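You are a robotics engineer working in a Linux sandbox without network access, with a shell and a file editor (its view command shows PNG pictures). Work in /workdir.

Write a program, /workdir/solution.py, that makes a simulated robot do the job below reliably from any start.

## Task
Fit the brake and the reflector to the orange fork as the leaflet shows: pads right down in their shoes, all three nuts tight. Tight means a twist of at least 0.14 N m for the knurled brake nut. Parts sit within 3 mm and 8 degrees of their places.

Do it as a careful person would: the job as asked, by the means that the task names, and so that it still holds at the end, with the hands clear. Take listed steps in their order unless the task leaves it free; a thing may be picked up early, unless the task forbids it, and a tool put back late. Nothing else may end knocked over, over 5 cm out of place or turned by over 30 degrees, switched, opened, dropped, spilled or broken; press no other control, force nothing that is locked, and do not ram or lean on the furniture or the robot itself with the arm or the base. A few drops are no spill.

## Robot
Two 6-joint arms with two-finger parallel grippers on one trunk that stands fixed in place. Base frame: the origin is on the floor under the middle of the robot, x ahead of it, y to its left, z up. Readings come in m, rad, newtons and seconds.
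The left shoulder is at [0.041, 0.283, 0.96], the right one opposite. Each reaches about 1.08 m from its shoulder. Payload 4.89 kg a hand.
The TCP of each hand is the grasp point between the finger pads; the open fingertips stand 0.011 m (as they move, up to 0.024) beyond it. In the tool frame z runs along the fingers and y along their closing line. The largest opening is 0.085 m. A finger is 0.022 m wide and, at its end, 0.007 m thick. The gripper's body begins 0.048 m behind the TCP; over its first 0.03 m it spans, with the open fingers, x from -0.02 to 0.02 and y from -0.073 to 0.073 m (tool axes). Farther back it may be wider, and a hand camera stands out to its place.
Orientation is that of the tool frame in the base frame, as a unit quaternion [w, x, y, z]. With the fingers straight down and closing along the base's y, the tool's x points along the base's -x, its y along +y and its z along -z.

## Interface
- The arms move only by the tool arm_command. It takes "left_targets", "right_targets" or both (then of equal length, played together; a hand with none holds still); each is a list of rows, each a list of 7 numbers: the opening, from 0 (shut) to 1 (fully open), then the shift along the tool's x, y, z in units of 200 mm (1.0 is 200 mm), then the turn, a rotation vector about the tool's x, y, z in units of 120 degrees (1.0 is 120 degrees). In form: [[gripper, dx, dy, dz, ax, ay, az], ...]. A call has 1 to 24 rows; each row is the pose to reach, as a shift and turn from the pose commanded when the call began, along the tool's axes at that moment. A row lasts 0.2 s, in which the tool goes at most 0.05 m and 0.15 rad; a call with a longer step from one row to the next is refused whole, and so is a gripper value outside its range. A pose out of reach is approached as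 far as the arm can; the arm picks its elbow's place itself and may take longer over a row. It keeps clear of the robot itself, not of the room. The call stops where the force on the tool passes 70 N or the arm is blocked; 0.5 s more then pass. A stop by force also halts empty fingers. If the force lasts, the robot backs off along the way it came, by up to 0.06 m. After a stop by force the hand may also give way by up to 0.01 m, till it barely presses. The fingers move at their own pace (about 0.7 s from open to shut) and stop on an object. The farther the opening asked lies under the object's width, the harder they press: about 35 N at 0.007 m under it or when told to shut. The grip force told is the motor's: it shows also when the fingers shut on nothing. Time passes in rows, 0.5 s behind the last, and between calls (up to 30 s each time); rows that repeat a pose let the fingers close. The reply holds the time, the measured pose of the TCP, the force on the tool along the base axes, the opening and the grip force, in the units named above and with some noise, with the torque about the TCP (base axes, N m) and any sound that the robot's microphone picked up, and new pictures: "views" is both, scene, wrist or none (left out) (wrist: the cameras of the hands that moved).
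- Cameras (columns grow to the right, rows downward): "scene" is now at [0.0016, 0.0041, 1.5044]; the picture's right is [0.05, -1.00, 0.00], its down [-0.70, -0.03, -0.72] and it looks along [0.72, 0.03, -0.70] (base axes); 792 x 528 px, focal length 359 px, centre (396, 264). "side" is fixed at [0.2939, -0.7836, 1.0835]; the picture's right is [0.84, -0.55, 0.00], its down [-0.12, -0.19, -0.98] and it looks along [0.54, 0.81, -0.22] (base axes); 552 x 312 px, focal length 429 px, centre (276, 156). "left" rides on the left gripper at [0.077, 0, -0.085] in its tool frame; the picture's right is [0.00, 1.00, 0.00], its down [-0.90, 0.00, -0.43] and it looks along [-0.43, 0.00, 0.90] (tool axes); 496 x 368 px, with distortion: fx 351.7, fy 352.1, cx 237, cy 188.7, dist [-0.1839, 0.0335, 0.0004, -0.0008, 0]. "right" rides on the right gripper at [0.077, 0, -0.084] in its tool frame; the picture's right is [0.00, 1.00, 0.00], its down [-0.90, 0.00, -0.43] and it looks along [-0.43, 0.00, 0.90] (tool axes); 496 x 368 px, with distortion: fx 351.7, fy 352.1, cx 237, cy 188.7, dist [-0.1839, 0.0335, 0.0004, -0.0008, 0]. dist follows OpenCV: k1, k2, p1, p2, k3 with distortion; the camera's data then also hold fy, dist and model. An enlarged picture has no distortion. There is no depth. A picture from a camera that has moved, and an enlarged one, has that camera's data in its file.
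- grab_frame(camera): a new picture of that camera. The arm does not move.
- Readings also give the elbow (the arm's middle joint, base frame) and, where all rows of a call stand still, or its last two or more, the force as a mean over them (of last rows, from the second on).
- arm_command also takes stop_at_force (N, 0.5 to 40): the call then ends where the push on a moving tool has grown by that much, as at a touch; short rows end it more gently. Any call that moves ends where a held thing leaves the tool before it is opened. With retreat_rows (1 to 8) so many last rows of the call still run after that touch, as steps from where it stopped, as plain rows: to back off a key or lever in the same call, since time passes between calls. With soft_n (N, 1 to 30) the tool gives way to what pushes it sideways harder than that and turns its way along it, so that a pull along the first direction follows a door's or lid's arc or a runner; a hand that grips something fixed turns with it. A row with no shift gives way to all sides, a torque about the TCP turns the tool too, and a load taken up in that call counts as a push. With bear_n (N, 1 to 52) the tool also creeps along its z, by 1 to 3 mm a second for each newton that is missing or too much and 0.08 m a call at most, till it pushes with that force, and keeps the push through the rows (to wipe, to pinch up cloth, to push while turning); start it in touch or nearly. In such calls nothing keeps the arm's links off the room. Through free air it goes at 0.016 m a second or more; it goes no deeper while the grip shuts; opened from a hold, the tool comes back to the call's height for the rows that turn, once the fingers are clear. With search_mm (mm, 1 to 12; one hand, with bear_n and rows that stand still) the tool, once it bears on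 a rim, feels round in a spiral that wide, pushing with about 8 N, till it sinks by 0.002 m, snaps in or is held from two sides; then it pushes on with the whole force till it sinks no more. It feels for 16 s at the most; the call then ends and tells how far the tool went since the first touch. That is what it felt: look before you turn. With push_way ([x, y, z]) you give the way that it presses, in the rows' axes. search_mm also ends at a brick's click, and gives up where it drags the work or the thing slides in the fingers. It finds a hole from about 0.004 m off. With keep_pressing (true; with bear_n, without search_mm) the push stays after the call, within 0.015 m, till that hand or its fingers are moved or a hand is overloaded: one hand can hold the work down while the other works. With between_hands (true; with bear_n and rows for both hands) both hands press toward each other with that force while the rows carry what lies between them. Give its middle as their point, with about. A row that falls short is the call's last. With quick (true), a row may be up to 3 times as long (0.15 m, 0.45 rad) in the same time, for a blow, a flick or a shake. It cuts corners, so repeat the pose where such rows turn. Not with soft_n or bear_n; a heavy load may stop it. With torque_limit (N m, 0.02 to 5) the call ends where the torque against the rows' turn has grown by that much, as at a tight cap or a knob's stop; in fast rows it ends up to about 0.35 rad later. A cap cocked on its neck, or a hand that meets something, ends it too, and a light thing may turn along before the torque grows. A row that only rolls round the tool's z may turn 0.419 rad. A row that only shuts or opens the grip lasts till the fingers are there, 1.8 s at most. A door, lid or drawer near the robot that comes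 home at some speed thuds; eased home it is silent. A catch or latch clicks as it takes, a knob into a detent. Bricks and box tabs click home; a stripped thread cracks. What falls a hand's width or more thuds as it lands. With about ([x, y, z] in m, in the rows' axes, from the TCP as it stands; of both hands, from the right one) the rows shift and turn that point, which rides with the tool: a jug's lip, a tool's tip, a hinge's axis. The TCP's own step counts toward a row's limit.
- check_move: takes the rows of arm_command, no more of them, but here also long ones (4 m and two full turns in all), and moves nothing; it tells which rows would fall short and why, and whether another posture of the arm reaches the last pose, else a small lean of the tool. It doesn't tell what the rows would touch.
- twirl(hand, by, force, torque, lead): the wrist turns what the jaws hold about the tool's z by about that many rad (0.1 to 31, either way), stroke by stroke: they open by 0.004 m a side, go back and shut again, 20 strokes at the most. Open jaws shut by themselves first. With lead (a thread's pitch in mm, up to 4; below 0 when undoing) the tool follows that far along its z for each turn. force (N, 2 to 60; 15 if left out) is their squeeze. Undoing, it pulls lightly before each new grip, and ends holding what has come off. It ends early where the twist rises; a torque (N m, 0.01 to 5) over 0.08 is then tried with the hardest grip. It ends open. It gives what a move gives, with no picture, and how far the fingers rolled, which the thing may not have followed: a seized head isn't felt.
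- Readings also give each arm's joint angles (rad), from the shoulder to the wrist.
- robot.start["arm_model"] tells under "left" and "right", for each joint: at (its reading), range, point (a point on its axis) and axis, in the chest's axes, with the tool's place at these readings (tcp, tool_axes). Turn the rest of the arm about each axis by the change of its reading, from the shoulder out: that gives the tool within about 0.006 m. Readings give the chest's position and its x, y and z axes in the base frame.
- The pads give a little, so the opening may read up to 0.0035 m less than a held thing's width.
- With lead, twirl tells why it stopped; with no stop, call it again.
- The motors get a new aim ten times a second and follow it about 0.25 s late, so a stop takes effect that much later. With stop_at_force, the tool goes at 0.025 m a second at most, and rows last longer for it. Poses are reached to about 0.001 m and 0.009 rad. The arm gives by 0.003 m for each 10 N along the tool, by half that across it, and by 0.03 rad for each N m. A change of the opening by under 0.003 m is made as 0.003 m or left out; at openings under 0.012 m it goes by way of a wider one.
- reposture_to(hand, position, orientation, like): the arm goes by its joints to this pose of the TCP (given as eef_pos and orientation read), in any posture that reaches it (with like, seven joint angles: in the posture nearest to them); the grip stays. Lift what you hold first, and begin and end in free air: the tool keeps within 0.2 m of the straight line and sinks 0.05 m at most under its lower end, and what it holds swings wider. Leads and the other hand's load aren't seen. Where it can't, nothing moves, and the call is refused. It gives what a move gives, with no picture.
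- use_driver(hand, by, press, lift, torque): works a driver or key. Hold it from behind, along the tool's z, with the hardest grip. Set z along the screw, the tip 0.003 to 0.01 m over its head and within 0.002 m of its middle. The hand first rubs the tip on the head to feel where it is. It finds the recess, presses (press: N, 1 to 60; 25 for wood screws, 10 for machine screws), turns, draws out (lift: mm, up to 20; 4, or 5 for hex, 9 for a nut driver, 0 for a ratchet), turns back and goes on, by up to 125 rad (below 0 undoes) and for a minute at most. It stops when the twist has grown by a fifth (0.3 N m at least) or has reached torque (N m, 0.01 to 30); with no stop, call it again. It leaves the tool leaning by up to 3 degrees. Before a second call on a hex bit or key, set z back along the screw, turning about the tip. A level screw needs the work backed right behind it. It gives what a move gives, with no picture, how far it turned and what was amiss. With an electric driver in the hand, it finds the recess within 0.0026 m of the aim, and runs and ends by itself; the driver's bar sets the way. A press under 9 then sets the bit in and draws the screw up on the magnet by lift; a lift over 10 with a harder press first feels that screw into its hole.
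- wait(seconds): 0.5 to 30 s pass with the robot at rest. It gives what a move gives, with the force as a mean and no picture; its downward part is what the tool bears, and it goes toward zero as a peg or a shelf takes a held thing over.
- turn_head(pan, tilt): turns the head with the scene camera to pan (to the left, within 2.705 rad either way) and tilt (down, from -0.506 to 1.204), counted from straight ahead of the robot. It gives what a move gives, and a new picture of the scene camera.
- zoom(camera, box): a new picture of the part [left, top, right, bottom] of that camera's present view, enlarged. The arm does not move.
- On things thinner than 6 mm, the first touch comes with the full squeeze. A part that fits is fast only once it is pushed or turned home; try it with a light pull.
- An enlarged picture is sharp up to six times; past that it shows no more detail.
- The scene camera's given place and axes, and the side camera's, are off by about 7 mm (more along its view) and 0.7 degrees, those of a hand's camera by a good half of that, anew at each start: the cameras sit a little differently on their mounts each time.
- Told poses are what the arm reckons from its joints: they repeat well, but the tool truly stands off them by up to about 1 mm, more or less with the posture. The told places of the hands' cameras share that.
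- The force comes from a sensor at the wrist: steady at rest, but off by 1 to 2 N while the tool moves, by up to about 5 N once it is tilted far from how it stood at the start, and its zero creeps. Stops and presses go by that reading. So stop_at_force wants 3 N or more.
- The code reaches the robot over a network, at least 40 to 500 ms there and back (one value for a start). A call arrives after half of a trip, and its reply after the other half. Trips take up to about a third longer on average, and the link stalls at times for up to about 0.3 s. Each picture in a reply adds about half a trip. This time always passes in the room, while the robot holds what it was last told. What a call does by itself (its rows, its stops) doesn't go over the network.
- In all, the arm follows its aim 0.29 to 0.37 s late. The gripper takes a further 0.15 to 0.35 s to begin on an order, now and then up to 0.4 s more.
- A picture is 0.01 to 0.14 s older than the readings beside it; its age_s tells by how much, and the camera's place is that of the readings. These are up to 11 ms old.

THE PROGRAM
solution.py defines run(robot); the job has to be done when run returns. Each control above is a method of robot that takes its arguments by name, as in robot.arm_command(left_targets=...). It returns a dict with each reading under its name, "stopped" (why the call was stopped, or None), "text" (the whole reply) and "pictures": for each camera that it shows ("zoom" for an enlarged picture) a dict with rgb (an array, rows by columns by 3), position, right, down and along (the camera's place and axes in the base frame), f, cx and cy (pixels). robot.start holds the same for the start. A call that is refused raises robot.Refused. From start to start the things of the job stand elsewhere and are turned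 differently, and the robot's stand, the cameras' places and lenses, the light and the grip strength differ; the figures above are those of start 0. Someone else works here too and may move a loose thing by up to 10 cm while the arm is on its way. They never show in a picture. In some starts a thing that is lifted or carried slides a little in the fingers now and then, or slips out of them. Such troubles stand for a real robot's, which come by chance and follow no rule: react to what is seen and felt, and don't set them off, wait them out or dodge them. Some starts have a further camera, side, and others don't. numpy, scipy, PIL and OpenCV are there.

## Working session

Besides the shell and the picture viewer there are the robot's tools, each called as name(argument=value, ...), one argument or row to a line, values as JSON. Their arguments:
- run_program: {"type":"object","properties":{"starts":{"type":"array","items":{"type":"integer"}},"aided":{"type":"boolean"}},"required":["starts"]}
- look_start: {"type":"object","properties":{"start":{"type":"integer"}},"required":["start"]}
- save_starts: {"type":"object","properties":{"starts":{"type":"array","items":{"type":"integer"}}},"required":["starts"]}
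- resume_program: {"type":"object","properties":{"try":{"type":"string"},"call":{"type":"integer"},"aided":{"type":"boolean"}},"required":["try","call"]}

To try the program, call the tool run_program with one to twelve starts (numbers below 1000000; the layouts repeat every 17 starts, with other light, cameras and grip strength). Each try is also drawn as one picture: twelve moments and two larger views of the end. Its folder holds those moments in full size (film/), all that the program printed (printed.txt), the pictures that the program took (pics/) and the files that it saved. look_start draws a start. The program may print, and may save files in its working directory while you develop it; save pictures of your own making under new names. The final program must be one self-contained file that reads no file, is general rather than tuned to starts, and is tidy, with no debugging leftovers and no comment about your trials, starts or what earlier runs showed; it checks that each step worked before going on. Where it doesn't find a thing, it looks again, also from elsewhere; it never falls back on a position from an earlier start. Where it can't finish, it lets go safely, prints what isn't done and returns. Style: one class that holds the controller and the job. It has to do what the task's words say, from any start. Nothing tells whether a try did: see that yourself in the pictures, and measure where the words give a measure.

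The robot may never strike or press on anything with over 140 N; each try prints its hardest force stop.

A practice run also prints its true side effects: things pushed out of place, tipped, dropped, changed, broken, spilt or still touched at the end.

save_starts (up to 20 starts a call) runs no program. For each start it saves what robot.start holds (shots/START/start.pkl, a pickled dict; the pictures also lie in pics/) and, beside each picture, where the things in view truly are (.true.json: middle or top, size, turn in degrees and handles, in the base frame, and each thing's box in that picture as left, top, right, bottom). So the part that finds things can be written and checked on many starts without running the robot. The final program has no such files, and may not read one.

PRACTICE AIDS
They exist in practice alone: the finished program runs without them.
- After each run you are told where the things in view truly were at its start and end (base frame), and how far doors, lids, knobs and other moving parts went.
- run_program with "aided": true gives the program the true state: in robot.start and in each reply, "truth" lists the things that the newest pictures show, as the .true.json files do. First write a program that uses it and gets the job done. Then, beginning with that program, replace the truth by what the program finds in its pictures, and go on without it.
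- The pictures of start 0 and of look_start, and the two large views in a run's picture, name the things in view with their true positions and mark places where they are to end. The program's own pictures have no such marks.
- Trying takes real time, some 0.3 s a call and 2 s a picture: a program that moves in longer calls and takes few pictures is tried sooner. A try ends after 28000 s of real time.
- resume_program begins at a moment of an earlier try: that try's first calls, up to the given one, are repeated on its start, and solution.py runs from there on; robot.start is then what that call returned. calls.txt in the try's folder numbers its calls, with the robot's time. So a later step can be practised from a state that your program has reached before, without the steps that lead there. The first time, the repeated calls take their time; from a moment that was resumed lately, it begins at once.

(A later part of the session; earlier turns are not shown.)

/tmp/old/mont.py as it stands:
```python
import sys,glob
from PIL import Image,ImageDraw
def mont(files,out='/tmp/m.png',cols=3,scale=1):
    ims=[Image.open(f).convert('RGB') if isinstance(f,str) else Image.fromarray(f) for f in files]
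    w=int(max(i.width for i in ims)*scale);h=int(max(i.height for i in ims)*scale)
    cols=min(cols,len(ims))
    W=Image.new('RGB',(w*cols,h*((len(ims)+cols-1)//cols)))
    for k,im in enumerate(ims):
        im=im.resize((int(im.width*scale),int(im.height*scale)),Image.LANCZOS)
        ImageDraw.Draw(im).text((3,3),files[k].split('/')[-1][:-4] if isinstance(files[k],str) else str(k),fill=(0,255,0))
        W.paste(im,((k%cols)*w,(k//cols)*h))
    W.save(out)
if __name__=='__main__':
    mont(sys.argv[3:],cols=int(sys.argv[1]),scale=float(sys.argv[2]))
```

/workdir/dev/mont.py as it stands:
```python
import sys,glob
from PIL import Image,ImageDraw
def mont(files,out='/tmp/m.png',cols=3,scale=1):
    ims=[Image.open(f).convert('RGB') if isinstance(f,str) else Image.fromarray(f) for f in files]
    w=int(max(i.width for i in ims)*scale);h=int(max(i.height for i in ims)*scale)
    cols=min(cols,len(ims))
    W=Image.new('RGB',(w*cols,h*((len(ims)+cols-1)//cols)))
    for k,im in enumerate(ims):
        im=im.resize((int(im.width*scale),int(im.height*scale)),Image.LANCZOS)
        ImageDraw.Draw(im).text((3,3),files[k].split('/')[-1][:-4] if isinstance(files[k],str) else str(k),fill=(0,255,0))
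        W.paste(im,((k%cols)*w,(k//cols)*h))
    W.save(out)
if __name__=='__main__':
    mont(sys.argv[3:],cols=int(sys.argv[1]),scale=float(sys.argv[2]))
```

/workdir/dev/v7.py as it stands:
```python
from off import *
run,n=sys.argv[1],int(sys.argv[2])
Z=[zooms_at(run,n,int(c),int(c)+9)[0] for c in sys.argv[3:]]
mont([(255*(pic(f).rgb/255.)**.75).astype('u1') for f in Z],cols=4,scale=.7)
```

View /tmp/m555.png

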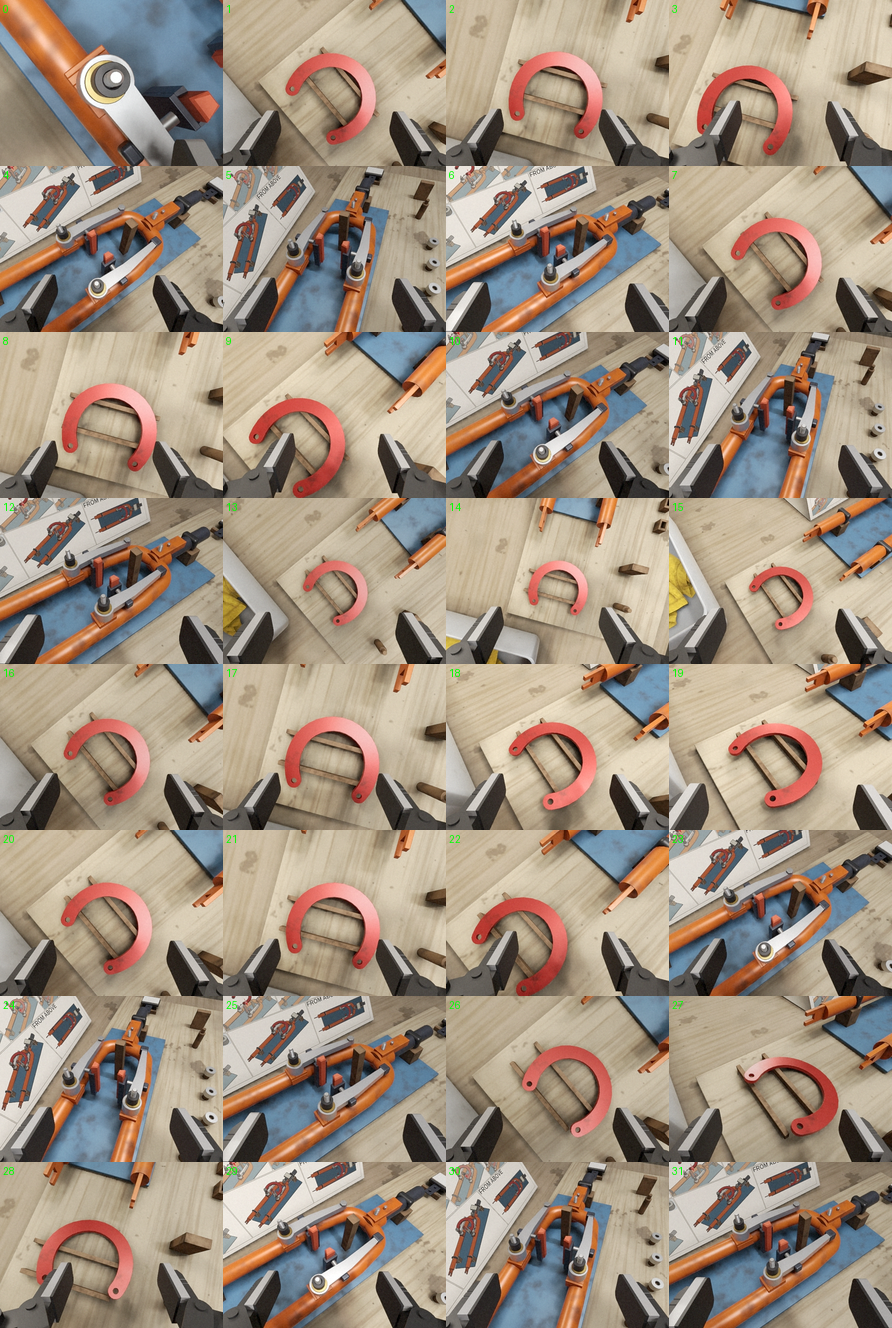

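View /tmp/m549.png

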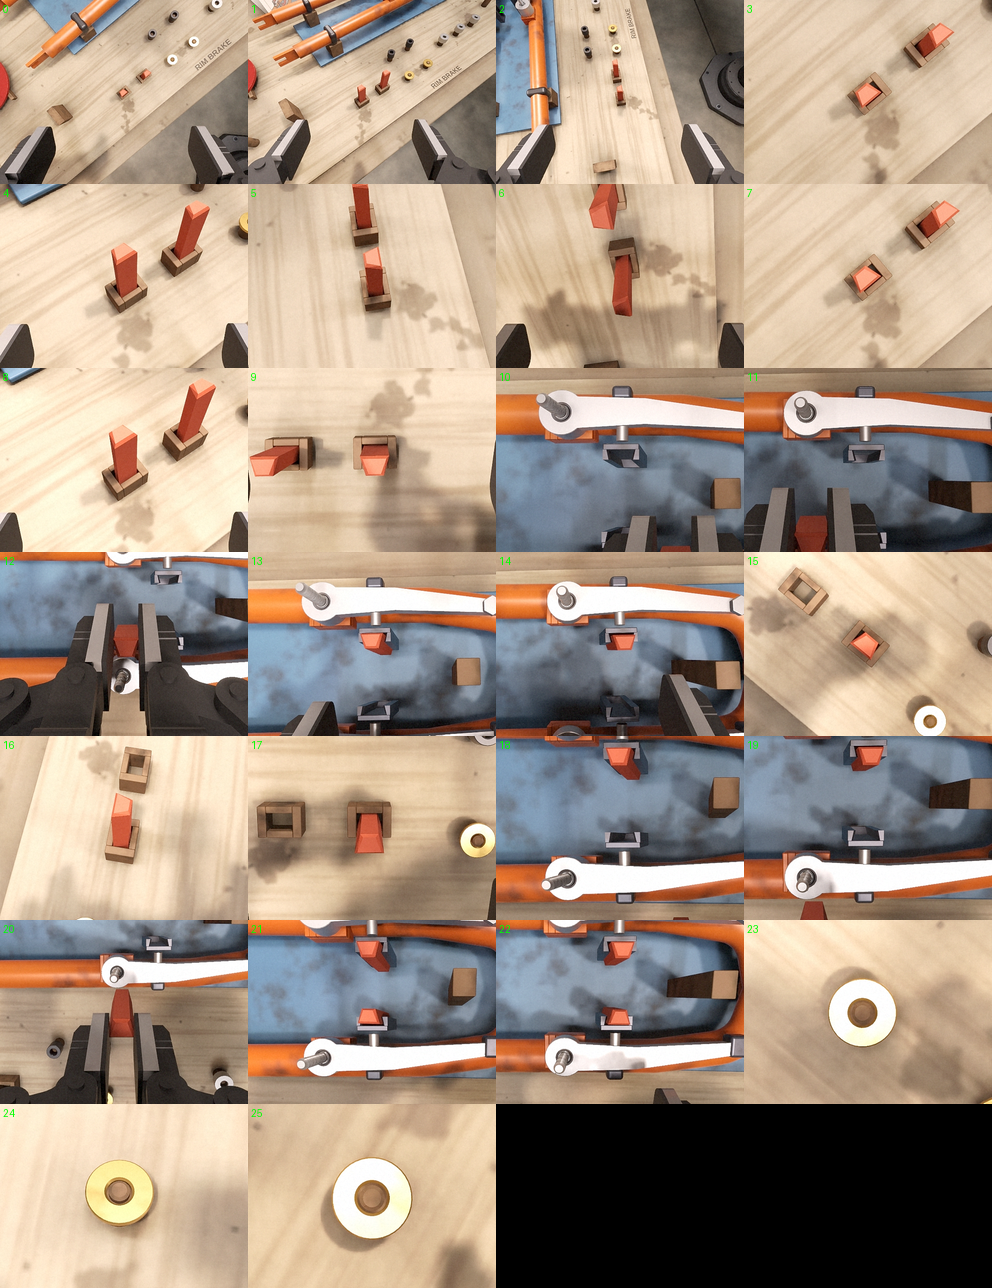

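View /tmp/m547.png

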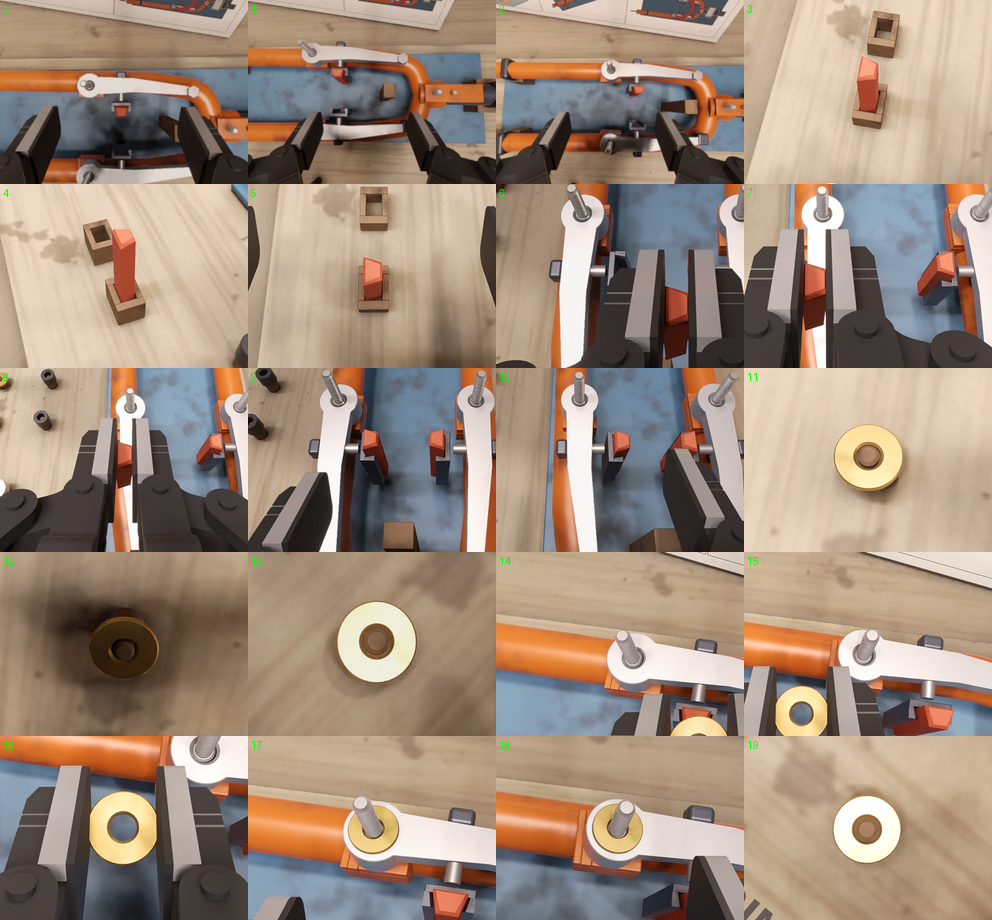

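```bash
cd /workdir; ls runs/043_start555 | head; ls runs/043_start555/pics | wc -l; ls runs/043_start555/film; cat dev/off.py | head -60; grep -n "booster" runs/040_start521/log.txt | head -20; grep -n "booster" runs/040_start538/log.txt | head
```

```text
calls.txt
film
film.png
pics
printed.txt
solution.py
406
00_0s.png
01_68s.png
02_143s.png
03_234s.png
04_370s.png
05_570s.png
06_781s.png
07_1023s.png
08_1263s.png
09_1555s.png
10_1918s.png
11_2305s.png
# offline helpers
import sys,os,pickle,json,time; sys.path.insert(0,'/workdir/dev')
import job; from job import *
from mont import mont
np.set_printoptions(precision=2,suppress=True,linewidth=170)
def old(run,hand):
    S=[p for p in pickle.load(open(f'/workdir/runs/{run}/shots.pkl','rb')) if p['hand']==hand and 'dist' not in p]
    x=np.load(f'/workdir/runs/{run}/cal_{hand}.npy')*[1000,1000,1000,1,1,1];out=[]
    for p in S:
        v=make_view(p,twist(x));v.tag=p['tag'];out.append(v)
    return out
def truth(start): return json.load(open(f'/workdir/shots/{start%17}/pics/000_scene.true.json'))['things']
def draw(view,items,up=1.5,crop=25,screens=()):
    im=cv2.resize((255*(view.rgb/255.)**.75).astype('u1'),None,fx=up,fy=up,interpolation=cv2.INTER_CUBIC);U=[np.zeros((0,2))]
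    for n,(m,T) in enumerate(items):
        k=visible(view,m,T,screens);uv=(project(view,carry(T,m.points[k]))+.5)*up-.5;U.append(uv)
        for u,v in uv: cv2.circle(im,(int(u*16),int(v*16)),12,[(0,255,0),(0,255,255),(255,0,255)][n%3],-1,cv2.LINE_AA,4)
    U=np.vstack(U)
    if crop and len(U):
        a=np.maximum(U.min(0)-crop,0).astype(int);b=np.maximum(U.max(0)+crop,1).astype(int);im=im[a[1]:b[1],a[0]:b[0]]
    return im
def euler(T): return Rotation.from_matrix(T[:3,:3]).as_euler('ZYX',degrees=True)
from PIL import Image
def pic(f,mount=np.eye(4)):
    d=json.load(open(f[:-4]+'.json'));d['rgb']=np.array(Image.open(f).convert('RGB'));return make_view(d,mount)
import glob,re
class R0:
    def __init__(s,n): s.start=pickle.load(open(f'/workdir/shots/{n%17}/start.pkl','rb'))
def states(run,n): return sorted(int(re.search(r'state(\d+)',f)[1]) for f in glob.glob(f'/workdir/runs/{run}_start{n}/state*.pkl'))
def load(run,n,c=None):
    j=BrakeFitter(R0(n));c=c or states(run,n)[0];d,parts,_,_=pickle.load(open(f'/workdir/runs/{run}_start{n}/state{c}.pkl','rb'));j.__dict__.update(d)
    for p,(p.pose,p.fitted,p.last_seen,held) in zip(j.parts,parts): pass
    return j
def zooms(run,n,c0,c1):
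    return [f for f in sorted(glob.glob(f'/workdir/runs/{run}_start{n}/pics/*_zoom.png')) if c0<=int(os.path.basename(f).split('_')[0])<=c1]
def zooms_at(run,n,c0,c1):
    C=[int(l.split()[0]) for l in open(f'/workdir/runs/{run}_start{n}/calls.txt') if l.split()[-1]=='zoom']
    Z=sorted(glob.glob(f'/workdir/runs/{run}_start{n}/pics/*_zoom.png'),key=lambda f:int(os.path.basename(f).split('_')[0]))
    return [f for c,f in zip(C,Z) if c0<=c<=c1]
222:425 t=954 route booster: cost 3.50 left w18.5 seat fork g[ 47. -47.  15.] [lean 37 az -75 camz 0.6 spare 83][lean 37 az -75 camz 0.6 spare 27] (1s)
225:436 t=978 take booster:  gap 17.5 F [ 0.7 -0.1 -0.2] (25s)
237:459 t=1018 check_seat booster: off [ 0.2 -0.   2.4 -0.2  0.4 -0.4] gap 69.8 F [ 1.1 -0.2 -0.1] (6s)
239:459 t=1018 put_on booster:  gap 69.8 F [ 1.1 -0.2 -0.1] (157s)
338:TRUE booster sleeve [ 1. 42. 90.] 70.0 0
339:TRUE booster sleeve [ -0. -42.  90.] 98.0 0
343:TRUE brake booster [40. -1. 99.] 0.0 0
300:478 t=1093 route booster: cost 3.50 left w18.5 seat fork g[ 47. -47.  15.] [lean 37 az -75 camz 0.6 spare 85][lean 37 az -75 camz 0.6 spare 30] (1s)
303:491 t=1122 take booster:  gap 17.1 F [-1.5 -0.7  0.4] (30s)
314:507 t=1152 check_seat booster: off [ 0.1 -0.2  1.9 -0.1 -0.1 -0.5] gap 70.3 F [-1.6 -0.2 -0.3] (5s)
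316:507 t=1152 put_on booster:  gap 70.3 F [-1.6 -0.2 -0.3] (90s)
413:TRUE booster sleeve [ 1. 42. 90.] 68.0 0
414:TRUE booster sleeve [  1. -42.  90.] 103.0 0
418:TRUE brake booster [41. -1. 98.] 0.0 0
```

```bash
cd /workdir/dev; python3 v7.py 043 555 391 393 407 409 411 426 434 442 444 458 460 462 490 498 500 501; cp /tmp/m.png /tmp/m555b.png
```

```text
(no output)
```

View /tmp/m555b.png

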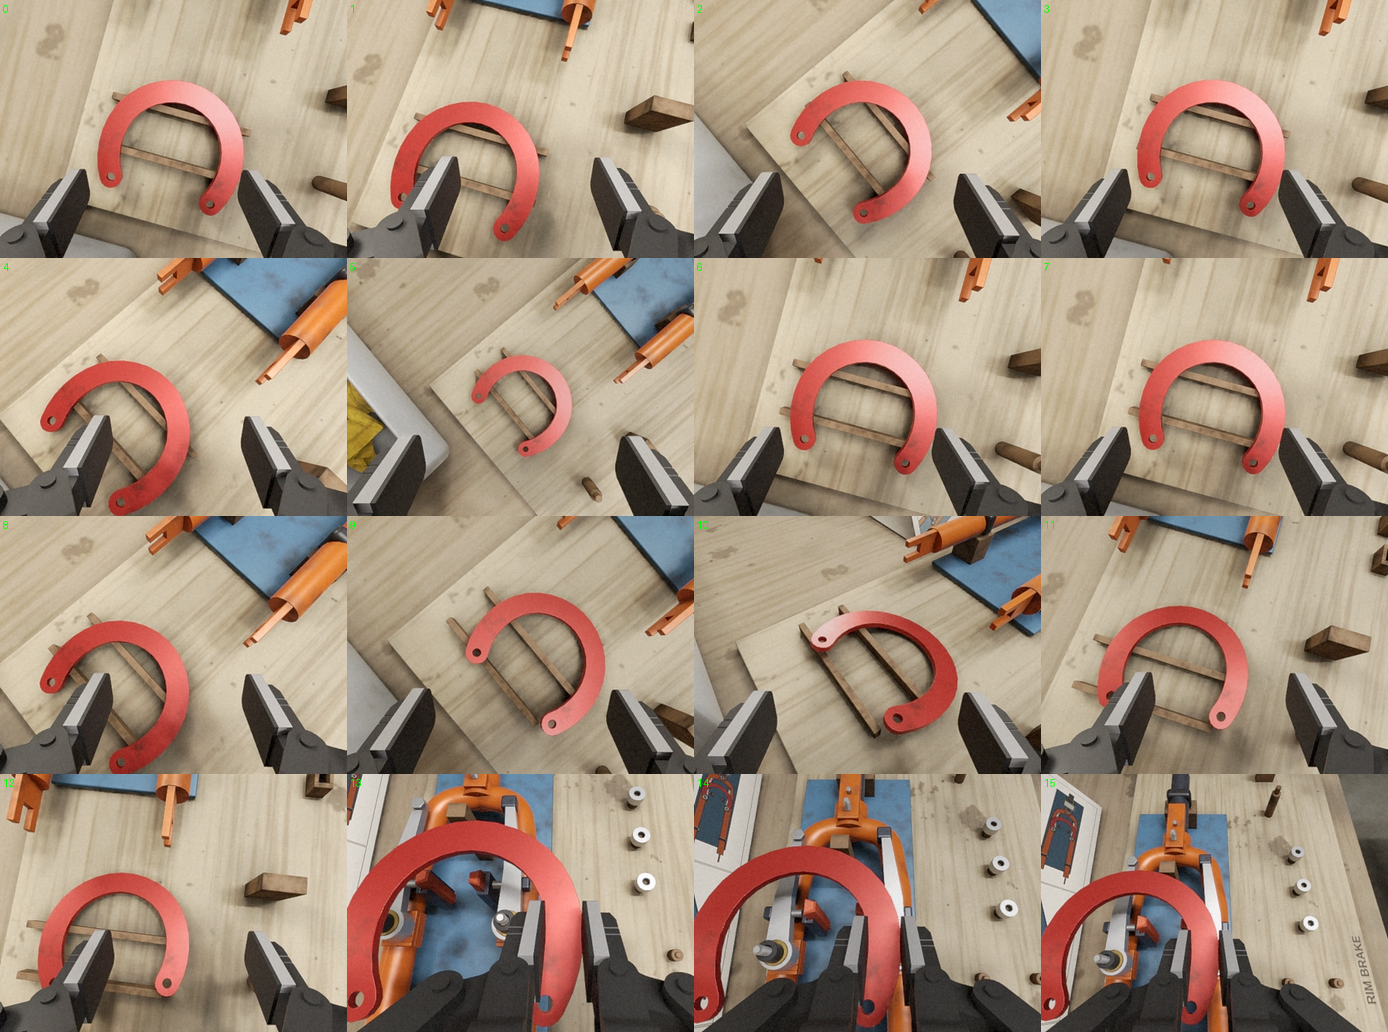

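```bash
cd /workdir; grep -H -E "route booster|take booster|TROUBLE.*booster|TROUBLE in take" runs/040_start*/log.txt runs/03[3569]_start*/log.txt 2>/dev/null | sed 's/runs.//; s/.log.txt//' | cut -c1-190
```

```text
040_start48:328 t=640 route booster: cost 1.57 left w18.5 seat fork g[ 34. -50.  11.] [lean 37 az -90 camz 0.6 spare 133][lean 37 az -90 camz 0.6 spare 113] (1s)
040_start48:341 t=666 take booster:  gap 18.8 F [ 1.  -1.7 -0.2] (27s)
040_start511:457 t=922 route booster: cost 1.57 left w18.5 seat fork g[ 34. -50.  11.] [lean 37 az -90 camz 0.6 spare 132][lean 37 az -90 camz 0.6 spare 113] (1s)
040_start511:469 t=949 take booster:  gap 18.4 F [-0.5  0.1  0.4] (29s)
040_start514:317 t=663 route booster: cost 1.69 left w18.5 seat fork g[ 34. -50.  11.] [lean 37 az -90 camz 0.6 spare 71][lean 37 az -90 camz 0.6 spare 76] (1s)
040_start514:330 t=692 take booster:  gap 18.7 F [-0.4 -1.6  0.2] (29s)
040_start518:392 t=945 route booster: cost 1.89 left w18.5 seat fork g[ 34. -50.  11.] [lean 37 az -90 camz 0.6 spare 90][lean 37 az -90 camz 0.6 spare 49] (1s)
040_start518:403 t=973 take booster:  gap 18.8 F [2.3 0.3 2.1] (32s)
040_start519:462 t=1016 route booster: cost 1.77 left w18.5 seat fork g[ 34. -50.  11.] [lean 37 az -90 camz 0.6 spare 91][lean 37 az -90 camz 0.6 spare 49] (0s)
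040_start519:473 t=1042 take booster:  gap 18.2 F [0.4 0.4 0.5] (28s)
040_start521:425 t=954 route booster: cost 3.50 left w18.5 seat fork g[ 47. -47.  15.] [lean 37 az -75 camz 0.6 spare 83][lean 37 az -75 camz 0.6 spare 27] (1s)
040_start521:436 t=978 take booster:  gap 17.5 F [ 0.7 -0.1 -0.2] (25s)
040_start523:375 t=840 route booster: cost 1.57 left w18.5 seat fork g[ 34. -50.  11.] [lean 38 az -90 camz 0.6 spare 132][lean 38 az -90 camz 0.6 spare 113] (1s)
040_start523:385 t=863 take booster:  gap 18.2 F [1.  0.3 3.1] (23s)
040_start524:326 t=625 route booster: cost 1.69 left w18.5 seat fork g[ 34. -50.  11.] [lean 37 az -90 camz 0.6 spare 132][lean 37 az -90 camz 0.6 spare 113] (1s)
040_start524:338 t=650 take booster:  gap 18.9 F [0.4 1.7 0. ] (25s)
040_start525:406 t=744 route booster: cost 1.57 left w18.5 seat fork g[ 34. -50.  11.] [lean 37 az -90 camz 0.6 spare 70][lean 37 az -90 camz 0.6 spare 76] (1s)
040_start525:418 t=768 take booster:  gap 18.3 F [ 0.2 -0.5 -0.8] (26s)
040_start536:350 t=758 route booster: cost 1.89 left w18.5 seat fork g[ 34. -50.  11.] [lean 37 az -90 camz 0.6 spare 92][lean 37 az -90 camz 0.6 spare 50] (0s)
040_start536:361 t=781 take booster:  gap 18.8 F [ 2.2  0.5 -2.1] (26s)
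040_start538:478 t=1093 route booster: cost 3.50 left w18.5 seat fork g[ 47. -47.  15.] [lean 37 az -75 camz 0.6 spare 85][lean 37 az -75 camz 0.6 spare 30] (1s)
040_start538:491 t=1122 take booster:  gap 17.1 F [-1.5 -0.7  0.4] (30s)
040_start539:336 t=804 route booster: cost 1.89 left w18.5 seat fork g[ 34. -50.  11.] [lean 37 az -90 camz 0.6 spare 91][lean 37 az -90 camz 0.6 spare 49] (0s)
040_start539:347 t=830 take booster:  gap 18.8 F [1.2 2.1 1.4] (26s)
033_start101:364 t=670 route booster: cost 1.69 left w18.5 seat fork g[ 34. -50.  11.] [lean 37 az -90 camz 0.6 spare 56][lean 37 az -90 camz 0.6 spare 85] (1s)
033_start101:376 t=694 take booster:  gap 18.4 F [ 1.8  1.8 -0.7] (17s)
033_start179:335 t=735 route booster: cost 1.89 left w18.5 seat fork g[ 34. -50.  11.] [lean 38 az -90 camz 0.6 spare 92][lean 38 az -90 camz 0.6 spare 50] (1s)
033_start179:346 t=760 take booster:  gap 18.9 F [-1.5  0.3  0.6] (20s)
033_start48:355 t=672 route booster: cost 1.57 left w18.5 seat fork g[ 34. -50.  11.] [lean 37 az -90 camz 0.6 spare 132][lean 37 az -90 camz 0.6 spare 113] (1s)
033_start48:368 t=698 take booster:  gap 18.8 F [ 1.3 -1.6 -0.4] (18s)
033_start54:366 t=684 route booster: cost 1.77 left w18.5 seat fork g[ 34. -50.  11.] [lean 38 az -90 camz 0.6 spare 82][lean 38 az -90 camz 0.6 spare 65] (0s)
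033_start54:377 t=704 take booster:  gap 18.9 F [0.1 0.9 0.9] (19s)
033_start55:348 t=704 route booster: cost 1.57 left w18.5 seat fork g[ 34. -50.  11.] [lean 38 az -90 camz 0.6 spare 69][lean 38 az -90 camz 0.6 spare 76] (1s)
033_start55:358 t=725 take booster:  gap 18.8 F [ 0.3 -0.2  1. ] (17s)
033_start57:381 t=713 route booster: cost 1.89 left w18.5 seat fork g[ 34. -50.  11.] [lean 37 az -90 camz 0.6 spare 83][lean 37 az -90 camz 0.6 spare 65] (0s)
033_start57:393 t=739 take booster:  gap 18.3 F [ 4.  -0.5  3.6] (20s)
033_start58:342 t=647 route booster: cost 1.69 left w18.5 seat fork g[ 34. -50.  11.] [lean 37 az -90 camz 0.6 spare 132][lean 37 az -90 camz 0.6 spare 112] (1s)
033_start58:354 t=671 take booster:  gap 18.7 F [1.2 0.1 2.3] (22s)
033_start60:385 t=862 route booster: cost 1.77 left w18.5 seat fork g[ 34. -50.  11.] [lean 37 az -90 camz 0.6 spare 91][lean 37 az -90 camz 0.6 spare 50] (0s)
033_start60:396 t=888 take booster:  gap 18.9 F [-0.2  0.1  1.4] (19s)
033_start66:381 t=803 route booster: cost 1.57 left w18.5 seat fork g[ 34. -50.  11.] [lean 37 az -90 camz 0.6 spare 72][lean 37 az -90 camz 0.6 spare 77] (1s)
033_start66:394 t=833 take booster:  gap 18.8 F [0.4 1.3 1.2] (23s)
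033_start66:396 t=837 TROUBLE in line_up: the booster is not where it should be
033_start66:418 t=879 route booster: cost 2.35 left w18.5 seat fork g[ 21. -49.  10.] [lean 30 az -108 camz 0.5 spare 35][lean 30 az -105 camz 0.5 spare 35] (1s)
033_start66:428 t=901 take booster:  gap 17.6 F [0.3 0.7 1. ] (17s)
033_start67:368 t=724 route booster: cost 1.57 left w18.5 seat fork g[ 34. -50.  11.] [lean 37 az -90 camz 0.6 spare 57][lean 37 az -90 camz 0.6 spare 85] (1s)
033_start67:380 t=749 take booster:  gap 18.3 F [ 2.6 -0.4  0.4] (18s)
033_start79:413 t=817 route booster: cost 3.50 left w18.5 seat fork g[ 47. -47.  15.] [lean 37 az -75 camz 0.6 spare 84][lean 37 az -75 camz 0.6 spare 29] (1s)
033_start79:424 t=839 take booster:  gap 17.6 F [-0.7  0.2  1.3] (16s)
033_start96:419 t=828 route booster: cost 3.50 left w18.5 seat fork g[ 47. -47.  15.] [lean 37 az -75 camz 0.6 spare 85][lean 37 az -75 camz 0.6 spare 30] (1s)
033_start96:432 t=852 take booster:  gap 17.5 F [0.8 2.  1. ] (19s)
035_start404:390 t=774 TROUBLE in take: stopped in row 3 (right hand): the held thing left the tool; the commanded pose is now the measured one
035_start404:408 t=807 TROUBLE in take: stopped in row 3 (right hand): the force on the tool passed its limit at 75 N (the readings are from after the stop); the commanded pose is now the me
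035_start404:425 t=843 TROUBLE in take: the fingers met something beside the nut
035_start404:442 t=878 TROUBLE in take: stopped in row 3 (right hand): the held thing left the tool; the commanded pose is now the measured one
035_start404:464 t=926 TROUBLE in take: the fingers met something beside the nut
035_start404:481 t=975 TROUBLE in take: the nut is not where it should be
035_start404:593 t=1234 route booster: cost 1.69 left w18.5 seat fork g[ 34. -50.  11.] [lean 38 az -89 camz 0.6 spare 133][lean 38 az -89 camz 0.6 spare 108] (4s)
035_start404:603 t=1253 take booster:  gap 18.8 F [ 1.5 -0.9  2.1] (17s)
035_start404:607 t=1260 TROUBLE in line_up: the booster is not where it should be
035_start404:873 t=1766 TROUBLE in search: the booster is nowhere to be seen
035_start406:364 t=785 TROUBLE in take: stopped in row 1 (left hand): the held thing left the tool; the commanded pose is now the measured one
035_start406:460 t=978 TROUBLE in take: stopped in row 1 (left hand): the held thing left the tool; the commanded pose is now the measured one
035_start406:597 t=1262 TROUBLE in take: stopped in row 1 (left hand): the held thing left the tool; the commanded pose is now the measured one
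035_start407:144 t=359 TROUBLE in take: the fingers met something beside the reflector
035_start407:245 t=619 TROUBLE in take: the fingers met something beside the reflector
035_start407:268 t=687 TROUBLE in take: the fingers met something beside the reflector
035_start407:369 t=945 TROUBLE in take: the fingers met something beside the reflector
035_start407:739 t=1902 route booster: cost 1.89 left w18.5 seat fork g[ 34. -50.  11.] [lean 37 az -90 camz 0.6 spare 56][lean 37 az -90 camz 0.6 spare 85] (2s)
035_start407:752 t=1939 take booster:  gap 18.8 F [0.3 0.4 1.8] (26s)
035_start407:756 t=1948 TROUBLE in line_up: the booster is not where it should be
035_start407:1028 t=2610 TROUBLE in search: the booster is nowhere to be seen
035_start410:698 t=1616 route booster: cost 1.57 left w18.5 seat fork g[ 34. -50.  11.] [lean 38 az -90 camz 0.6 spare 72][lean 38 az -90 camz 0.6 spare 78] (1s)
035_start410:709 t=1641 take booster:  gap 18.8 F [-1.4 -1.5  3.2] (22s)
035_start410:713 t=1652 TROUBLE in line_up: the booster is not where it should be
035_start410:747 t=1724 route booster: cost 1.94 right w18.5 seat fork g[ 14. -48.   9.] [lean 17 az 26 camz 0.1 spare 37][lean 52 az 75 camz 0.8 spare 74] (3s)
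035_start410:758 t=1754 take booster:  gap 18.0 F [-0.5  0.5  0.4] (24s)
035_start410:762 t=1762 TROUBLE in line_up: the booster is not where it should be
035_start410:905 t=2066 route booster: cost 1.58 left w18.5 seat fork g[ 34. -50.  11.] [lean 41 az -91 camz 0.7 spare 71][lean 38 az -90 camz 0.6 spare 77] (1s)
035_start410:915 t=2088 take booster:  gap 18.0 F [-1.1  1.1  0.2] (22s)
035_start410:916 t=2090 TROUBLE in slide: the booster is not where it should be
035_start419:447 t=829 TROUBLE in take: the fingers met something beside the nut
035_start419:508 t=953 TROUBLE in take: the fingers met something beside the nut
035_start419:609 t=1136 TROUBLE in take: the fingers met something beside the nut
035_start419:671 t=1257 TROUBLE in take: the fingers met something beside the nut
035_start419:729 t=1358 route booster: cost 3.50 left w18.5 seat fork g[ 47. -47.  15.] [lean 38 az -75 camz 0.6 spare 84][lean 38 az -75 camz 0.6 spare 29] (3s)
035_start419:740 t=1381 take booster:  gap 17.6 F [0.8 0.8 0.7] (20s)
035_start419:744 t=1389 TROUBLE in line_up: the booster is not where it should be
035_start419:766 t=1425 route booster: cost 3.97 left w18.5 seat fork g[ 58. -42.  11.] [lean 25 az -8 camz 0.4 spare 24][lean 52 az -60 camz 0.8 spare 72] (1s)
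035_start419:779 t=1455 take booster:  gap 19.6 F [0.4 0.7 1.2] (28s)
035_start419:783 t=1463 TROUBLE in line_up: the booster is not where it should be
035_start419:807 t=1507 route booster: cost 3.58 left w18.5 seat board g[30. 50. 15.] [lean 23 az -2 camz 0.4 spare 34][lean 60 az -45 camz 0.9 spare 308] (3s)
035_start419:818 t=1535 TROUBLE in take: the fingers met something beside the booster
035_start419:828 t=1556 route booster: cost 4.59 left w18.5 seat board g[30. 50. 15.] [lean 23 az -2 camz 0.4 spare 35][lean 60 az -45 camz 0.9 spare 308] (1s)
035_start419:839 t=1582 TROUBLE in take: the fingers met something beside the booster
035_start419:849 t=1603 route booster: cost 5.59 left w18.5 seat board g[30. 50. 15.] [lean 23 az -2 camz 0.4 spare 35][lean 60 az -45 camz 0.9 spare 308] (2s)
035_start419:861 t=1630 TROUBLE in take: the fingers met something beside the booster
036_start420:331 t=679 TROUBLE in take: the fingers met something beside the pad
036_start421:189 t=452 TROUBLE in take: stopped in row 1 (left hand): the held thing left the tool; the commanded pose is now the measured one
036_start421:204 t=487 TROUBLE in take: the washer is not where it should be
036_start421:238 t=563 TROUBLE in take: stopped in row 1 (left hand): the held thing left the tool; the commanded pose is now the measured one
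036_start421:430 t=986 TROUBLE in take: the fingers met something beside the sleeve
036_start421:447 t=1023 TROUBLE in take: the fingers met something beside the sleeve
036_start421:464 t=1061 TROUBLE in take: the fingers met something beside the sleeve
036_start421:481 t=1100 TROUBLE in take: the fingers met something beside the sleeve
036_start421:712 t=1585 TROUBLE in take: stopped in row 1 (left hand): the held thing left the tool; the commanded pose is now the measured one
036_start421:735 t=1636 TROUBLE in take: stopped in row 1 (left hand): the held thing left the tool; the commanded pose is now the measured one
036_start421:753 t=1675 TROUBLE in take: the fingers met something beside the washer
036_start421:769 t=1715 TROUBLE in take: the washer is not where it should be
036_start421:851 t=1900 TROUBLE in take: stopped in row 1 (left hand): the force on the tool passed its limit at 70 N (the readings are from after the stop); the commanded pose is now the me
036_start421:1119 t=2503 TROUBLE in take: the fingers met something beside the sleeve
036_start422:490 t=1003 route booster: cost 1.69 left w18.5 seat fork g[ 34. -50.  11.] [lean 37 az -90 camz 0.6 spare 131][lean 37 az -90 camz 0.6 spare 113] (2s)
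036_start422:501 t=1023 take booster:  gap 18.9 F [-0.9  0.4  0.6] (21s)
036_start422:505 t=1030 TROUBLE in line_up: the booster is not where it should be
036_start422:527 t=1074 route booster: cost 1.89 left w18.5 seat fork g[ 34. -50.  11.] [lean 42 az -116 camz 0.4 spare 47][lean 37 az -90 camz 0.6 spare 113] (1s)
036_start422:527 t=1074 route booster: cost 1.89 left w18.5 seat fork g[ 34. -50.  11.] [lean 42 az -116 camz 0.4 spare 47][lean 37 az -90 camz 0.6 spare 113] (1s)
036_start422:537 t=1098 take booster:  gap 18.5 F [0.5 1.4 0.9] (23s)
036_start422:541 t=1104 TROUBLE in line_up: the booster is not where it should be
036_start422:563 t=1147 route booster: cost 1.84 left w18.5 seat fork g[82.  4. 11.] [lean 13 az 82 camz 0.1 spare 42][lean 38 az 0 camz 0.6 spare 107] (3s)
036_start422:563 t=1147 route booster: cost 1.84 left w18.5 seat fork g[82.  4. 11.] [lean 13 az 82 camz 0.1 spare 42][lean 38 az 0 camz 0.6 spare 107] (2s)
036_start422:575 t=1180 take booster:  gap 19.6 F [0.1 0.3 0. ] (32s)
036_start422:579 t=1186 TROUBLE in line_up: the booster is not where it should be
036_start422:603 t=1239 route booster: cost 1.74 left w18.5 seat fork g[ 34. -50.  11.] [lean 18 az -69 camz 0.2 spare 104][lean 37 az -90 camz 0.6 spare 113] (1s)
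036_start422:603 t=1239 route booster: cost 1.74 left w18.5 seat fork g[ 34. -50.  11.] [lean 18 az -69 camz 0.2 spare 104][lean 37 az -90 camz 0.6 spare 113] (1s)
036_start422:613 t=1265 take booster:  gap 18.9 F [-0.9 -0.2  1.4] (24s)
036_start422:636 t=1296 TROUBLE in bear_down: the booster is not where it should be
036_start422:658 t=1341 route booster: cost 1.62 right w18.5 seat fork g[40. 49. 11.] [lean 55 az 22 camz 0.8 spare 194][lean 45 az 75 camz 0.7 spare 50] (1s)
036_start422:658 t=1341 route booster: cost 1.62 right w18.5 seat fork g[40. 49. 11.] [lean 55 az 22 camz 0.8 spare 194][lean 45 az 75 camz 0.7 spare 50] (1s)
036_start422:671 t=1376 take booster:  gap 18.1 F [-1.8  2.8 -0.1] (32s)
036_start422:673 t=1379 TROUBLE in line_up: the booster is not where it should be
036_start422:695 t=1420 route booster: cost 1.52 right w18.5 seat fork g[ 40. -49.  11.] [lean 44 az 42 camz 0.7 spare 201][lean 38 az 105 camz 0.6 spare 53] (1s)
036_start422:695 t=1420 route booster: cost 1.52 right w18.5 seat fork g[ 40. -49.  11.] [lean 44 az 42 camz 0.7 spare 201][lean 38 az 105 camz 0.6 spare 53] (1s)
036_start422:706 t=1447 take booster:  gap 18.5 F [ 1.6 -1.5  0.1] (25s)
036_start422:723 t=1475 route booster: cost 1.35 right w18.5 seat fork g[40. 49. 11.] [lean 42 az 74 camz 0.7 spare 48][lean 45 az 75 camz 0.7 spare 50] (1s)
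036_start422:733 t=1495 take booster:  gap 18.5 F [-2.8 -0.2 -0.2] (18s)
036_start422:752 t=1524 route booster: cost 1.34 right w18.5 seat fork g[40. 49. 11.] [lean 41 az 76 camz 0.7 spare 40][lean 45 az 75 camz 0.7 spare 50] (2s)
036_start422:762 t=1543 take booster:  gap 18.5 F [-2.4  0.  -0.5] (14s)
036_start422:778 t=1567 TROUBLE in check_seat: the booster is not where it should be
036_start422:806 t=1622 route booster: cost 1.33 right w18.5 seat fork g[40. 49. 11.] [lean 36 az 71 camz 0.6 spare 39][lean 45 az 75 camz 0.7 spare 50] (1s)
036_start422:806 t=1622 route booster: cost 1.33 right w18.5 seat fork g[40. 49. 11.] [lean 36 az 71 camz 0.6 spare 39][lean 45 az 75 camz 0.7 spare 50] (1s)
036_start422:816 t=1646 take booster:  gap 18.5 F [-3.   0.6 -0.3] (19s)
036_start423:1266 t=2632 TROUBLE in take: the fingers met something beside the pad
036_start424:110 t=238 TROUBLE in take: stopped in row 1 (left hand): the held thing left the tool; the commanded pose is now the measured one
036_start424:125 t=267 TROUBLE in take: the washer is not where it should be
036_start424:209 t=434 TROUBLE in take: stopped in row 1 (left hand): the held thing left the tool; the commanded pose is now the measured one
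036_start424:225 t=462 TROUBLE in take: the washer is not where it should be
036_start425:413 t=863 route booster: cost 1.89 left w18.5 seat fork g[ 34. -50.  11.] [lean 37 az -90 camz 0.6 spare 148][lean 37 az -90 camz 0.6 spare 78] (1s)
036_start425:425 t=887 take booster:  gap 18.7 F [-2.6 -3.7 -0.9] (23s)
036_start425:429 t=894 TROUBLE in line_up: the booster is not where it should be
036_start425:451 t=938 route booster: cost 2.14 left w18.5 seat fork g[82.  3. 11.] [lean 12 az 62 camz 0.2 spare 27][lean 45 az -0 camz 0.7 spare 64] (1s)
036_start425:451 t=938 route booster: cost 2.14 left w18.5 seat fork g[82.  3. 11.] [lean 12 az 62 camz 0.2 spare 27][lean 45 az -0 camz 0.7 spare 64] (1s)
036_start425:464 t=970 take booster:  gap 19.1 F [ 1.4  0.1 -0.1] (32s)
036_start425:468 t=977 TROUBLE in line_up: the booster is not where it should be
036_start425:492 t=1026 route booster: cost 1.86 right w18.5 seat fork g[ 14. -48.  11.] [lean 16 az 8 camz -0.0 spare 163][lean 45 az 75 camz 0.7 spare 167] (1s)
036_start425:492 t=1026 route booster: cost 1.86 right w18.5 seat fork g[ 14. -48.  11.] [lean 16 az 8 camz -0.0 spare 163][lean 45 az 75 camz 0.7 spare 167] (2s)
036_start425:504 t=1058 take booster:  gap 17.6 F [0.2 0.8 0.9] (30s)
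036_start425:508 t=1065 TROUBLE in line_up: the booster is not where it should be
036_start425:530 t=1106 route booster: cost 1.58 right w18.5 seat fork g[ 27. -50.  11.] [lean 6 az 19 camz -0.0 spare 158][lean 45 az 90 camz 0.7 spare 129] (2s)
036_start425:530 t=1106 route booster: cost 1.58 right w18.5 seat fork g[ 27. -50.  11.] [lean 6 az 19 camz -0.0 spare 158][lean 45 az 90 camz 0.7 spare 129] (3s)
036_start425:541 t=1131 take booster:  gap 18.0 F [ 0.1 -0.1  0.6] (24s)
036_start425:543 t=1134 TROUBLE in line_up: the booster is not where it should be
036_start425:565 t=1179 route booster: cost 1.52 right w18.5 seat fork g[40. 49. 11.] [lean 15 az 17 camz 0.0 spare 96][lean 45 az 75 camz 0.7 spare 77] (2s)
036_start425:565 t=1179 route booster: cost 1.52 right w18.5 seat fork g[40. 49. 11.] [lean 15 az 17 camz 0.0 spare 96][lean 45 az 75 camz 0.7 spare 77] (3s)
036_start425:575 t=1204 take booster:  gap 17.6 F [0.7 0.6 0.6] (23s)
036_start425:623 t=1281 TROUBLE in check_seat: the booster is not where it should be
036_start425:645 t=1324 route booster: cost 1.32 right w18.5 seat fork g[40. 49. 11.] [lean 35 az 71 camz 0.6 spare 69][lean 45 az 75 camz 0.7 spare 78] (4s)
036_start425:645 t=1324 route booster: cost 1.32 right w18.5 seat fork g[40. 49. 11.] [lean 35 az 71 camz 0.6 spare 69][lean 45 az 75 camz 0.7 spare 78] (3s)
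036_start425:656 t=1351 take booster:  gap 18.4 F [-4.  -0.1  1. ] (22s)
036_start425:673 t=1377 route booster: cost 1.34 right w18.5 seat fork g[40. 49. 11.] [lean 40 az 76 camz 0.6 spare 69][lean 45 az 75 camz 0.7 spare 77] (2s)
036_start425:683 t=1396 take booster:  gap 18.0 F [-6.2  0.8  1.3] (19s)
036_start425:685 t=1398 TROUBLE in line_up: the booster is not where it should be
036_start425:713 t=1452 route booster: cost 1.40 right w18.5 seat fork g[ 13. -47.  11.] [lean 28 az 70 camz 0.5 spare 138][lean 37 az 75 camz 0.6 spare 152] (4s)
036_start425:713 t=1452 route booster: cost 1.40 right w18.5 seat fork g[ 13. -47.  11.] [lean 28 az 70 camz 0.5 spare 138][lean 37 az 75 camz 0.6 spare 152] (3s)
036_start425:724 t=1478 take booster:  gap 17.6 F [-0.2 -0.3  0.9] (22s)
036_start426:164 t=337 TROUBLE in take: the fingers met something beside the cradle arm
036_start427:146 t=335 TROUBLE in take: stopped in row 1 (left hand): the held thing left the tool; the commanded pose is now the measured one
036_start427:162 t=371 TROUBLE in take: the washer is not where it should be
036_start427:274 t=623 TROUBLE in take: the fingers met something beside the washer
036_start428:268 t=521 TROUBLE in take: the fingers met something beside the reflector
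036_start428:905 t=1861 TROUBLE in take: the nut is not where it should be
036_start428:913 t=1873 route booster: cost 2.78 left w18.5 seat fork g[ 20. -49.  15.] [lean 37 az -105 camz 0.6 spare 35][lean 37 az -105 camz 0.6 spare 23] (1s)
036_start428:923 t=1892 take booster:  gap 17.5 F [ 0.4 -1.3  1.4] (14s)
036_start428:927 t=1899 TROUBLE in line_up: the booster is not where it should be
036_start428:949 t=1939 route booster: cost 1.60 left w18.5 seat fork g[79. 16. 11.] [lean 38 az 15 camz 0.6 spare 131][lean 38 az 15 camz 0.6 spare 33] (1s)
036_start428:949 t=1939 route booster: cost 1.60 left w18.5 seat fork g[79. 16. 11.] [lean 38 az 15 camz 0.6 spare 131][lean 38 az 15 camz 0.6 spare 33] (1s)
036_start428:961 t=1969 take booster:  gap 17.2 F [ 1.4 -0.3  0.8] (22s)
036_start428:965 t=1976 TROUBLE in line_up: the booster is not where it should be
036_start429:468 t=975 TROUBLE in take: the fingers met something beside the pad
036_start430:218 t=539 TROUBLE in take: the fingers met something beside the washer
036_start430:286 t=709 TROUBLE in take: stopped in row 1 (left hand): the held thing left the tool; the commanded pose is now the measured one
036_start430:464 t=1124 TROUBLE in take: the fingers met something beside the sleeve
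036_start430:930 t=2281 TROUBLE in take: the fingers met something beside the sleeve
036_start431:245 t=513 TROUBLE in take: the fingers met something beside the reflector
036_start431:291 t=603 TROUBLE in take: the fingers met something beside the reflector
036_start431:572 t=1122 route booster: cost 1.77 left w18.5 seat fork g[ 34. -50.  11.] [lean 38 az -90 camz 0.6 spare 84][lean 38 az -90 camz 0.6 spare 65] (2s)
036_start431:585 t=1150 take booster:  gap 18.8 F [ 3.1 -0.9  0.7] (28s)
036_start431:589 t=1157 TROUBLE in line_up: the booster is not where it should be
036_start431:611 t=1198 route booster: cost 2.83 left w18.5 seat fork g[ 16. -48.   8.] [lean 11 az -107 camz 0.2 spare 68][lean 8 az -105 camz 0.1 spare 11] (1s)
036_start431:611 t=1198 route booster: cost 2.83 left w18.5 seat fork g[ 16. -48.   8.] [lean 11 az -107 camz 0.2 spare 68][lean 8 az -105 camz 0.1 spare 11] (1s)
036_start431:621 t=1221 take booster:  gap 18.5 F [ 2.1 -1.   0.7] (28s)
036_start431:623 t=1224 TROUBLE in line_up: the booster is not where it should be
036_start431:645 t=1265 route booster: cost 3.41 left w18.5 seat fork g[ 21. -50.  14.] [lean 30 az -116 camz 0.5 spare 21][lean 30 az -105 camz 0.5 spare 21] (6s)
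036_start431:645 t=1265 route booster: cost 3.41 left w18.5 seat fork g[ 21. -50.  14.] [lean 30 az -116 camz 0.5 spare 21][lean 30 az -105 camz 0.5 spare 21] (3s)
036_start431:660 t=1293 take booster:  gap 17.5 F [2.2 0.2 5.7] (41s)
036_start431:662 t=1296 TROUBLE in line_up: the booster is not where it should be
036_start431:684 t=1337 route booster: cost 4.19 left w18.5 seat fork g[ 16. -48.   8.] [lean 8 az -119 camz 0.1 spare 62][lean 8 az -105 camz 0.1 spare 11] (2s)
036_start431:684 t=1337 route booster: cost 4.19 left w18.5 seat fork g[ 16. -48.   8.] [lean 8 az -119 camz 0.1 spare 62][lean 8 az -105 camz 0.1 spare 11] (3s)
036_start431:697 t=1364 take booster:  gap 18.5 F [1.4 0.4 4.9] (51s)
036_start431:699 t=1367 TROUBLE in line_up: the booster is not where it should be
036_start431:721 t=1407 route booster: cost 4.73 left w18.5 seat fork g[ 11. -47.   7.] [lean 0 az -115 camz 0.0 spare 68][lean 0 az -119 camz 0.0 spare 7] (3s)
036_start431:721 t=1407 route booster: cost 4.73 left w18.5 seat fork g[ 11. -47.   7.] [lean 0 az -115 camz 0.0 spare 68][lean 0 az -119 camz 0.0 spare 7] (5s)
036_start431:732 t=1432 take booster:  gap 18.2 F [ 0.  -0.7  6. ] (35s)
036_start431:734 t=1435 TROUBLE in line_up: the booster is not where it should be
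036_start431:756 t=1474 route booster: cost 5.04 left w18.5 seat fork g[ 29. -50.   8.] [lean 18 az -110 camz 0.3 spare 43][lean 15 az -90 camz 0.3 spare 31] (6s)
036_start431:756 t=1474 route booster: cost 5.04 left w18.5 seat fork g[ 29. -50.   8.] [lean 18 az -110 camz 0.3 spare 43][lean 15 az -90 camz 0.3 spare 31] (4s)
036_start431:766 t=1500 take booster:  gap 19.1 F [ 1.4 -0.2  3.8] (28s)
036_start431:768 t=1503 TROUBLE in line_up: the booster is not where it should be
036_start431:790 t=1540 route booster: cost 3.91 left w18.5 seat fork g[ 34. -50.  15.] [lean 38 az -106 camz 0.6 spare 9][lean 38 az -90 camz 0.6 spare 63] (2s)
036_start431:790 t=1540 route booster: cost 3.91 left w18.5 seat fork g[ 34. -50.  15.] [lean 38 az -106 camz 0.6 spare 9][lean 38 az -90 camz 0.6 spare 63] (2s)
036_start431:801 t=1566 take booster:  gap 18.2 F [ 3.3 -0.4  1. ] (21s)
036_start431:802 t=1567 TROUBLE in slide: the booster is not where it should be
036_start431:824 t=1602 route booster: cost 4.47 left w18.5 seat fork g[ 16. -48.   8.] [lean 8 az -127 camz 0.1 spare 25][lean 8 az -105 camz 0.1 spare 11] (2s)
036_start431:824 t=1602 route booster: cost 4.47 left w18.5 seat fork g[ 16. -48.   8.] [lean 8 az -127 camz 0.1 spare 25][lean 8 az -105 camz 0.1 spare 11] (2s)
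036_start431:835 t=1630 take booster:  gap 18.2 F [ 1.1 -0.2  4.4] (28s)
036_start431:837 t=1633 TROUBLE in line_up: the booster is not where it should be
036_start431:859 t=1668 route booster: cost 5.35 left w18.5 seat fork g[ 43. -48.   8.] [lean 10 az -121 camz 0.2 spare 15][lean 15 az -75 camz 0.3 spare 40] (4s)
036_start431:859 t=1668 route booster: cost 5.35 left w18.5 seat fork g[ 43. -48.   8.] [lean 10 az -121 camz 0.2 spare 15][lean 15 az -75 camz 0.3 spare 40] (3s)
036_start431:871 t=1698 take booster:  gap 17.5 F [ 2.5 -1.1  1.8] (25s)
036_start431:875 t=1704 TROUBLE in line_up: the booster is not where it should be
036_start431:897 t=1739 route booster: cost 1.67 left w18.5 seat fork g[79. 16. 11.] [lean 18 az -15 camz 0.2 spare 77][lean 45 az 15 camz 0.7 spare 45] (1s)
036_start431:897 t=1739 route booster: cost 1.67 left w18.5 seat fork g[79. 16. 11.] [lean 18 az -15 camz 0.2 spare 77][lean 45 az 15 camz 0.7 spare 45] (1s)
036_start431:909 t=1769 take booster:  gap 17.5 F [ 2.  -1.3  1. ] (22s)
```

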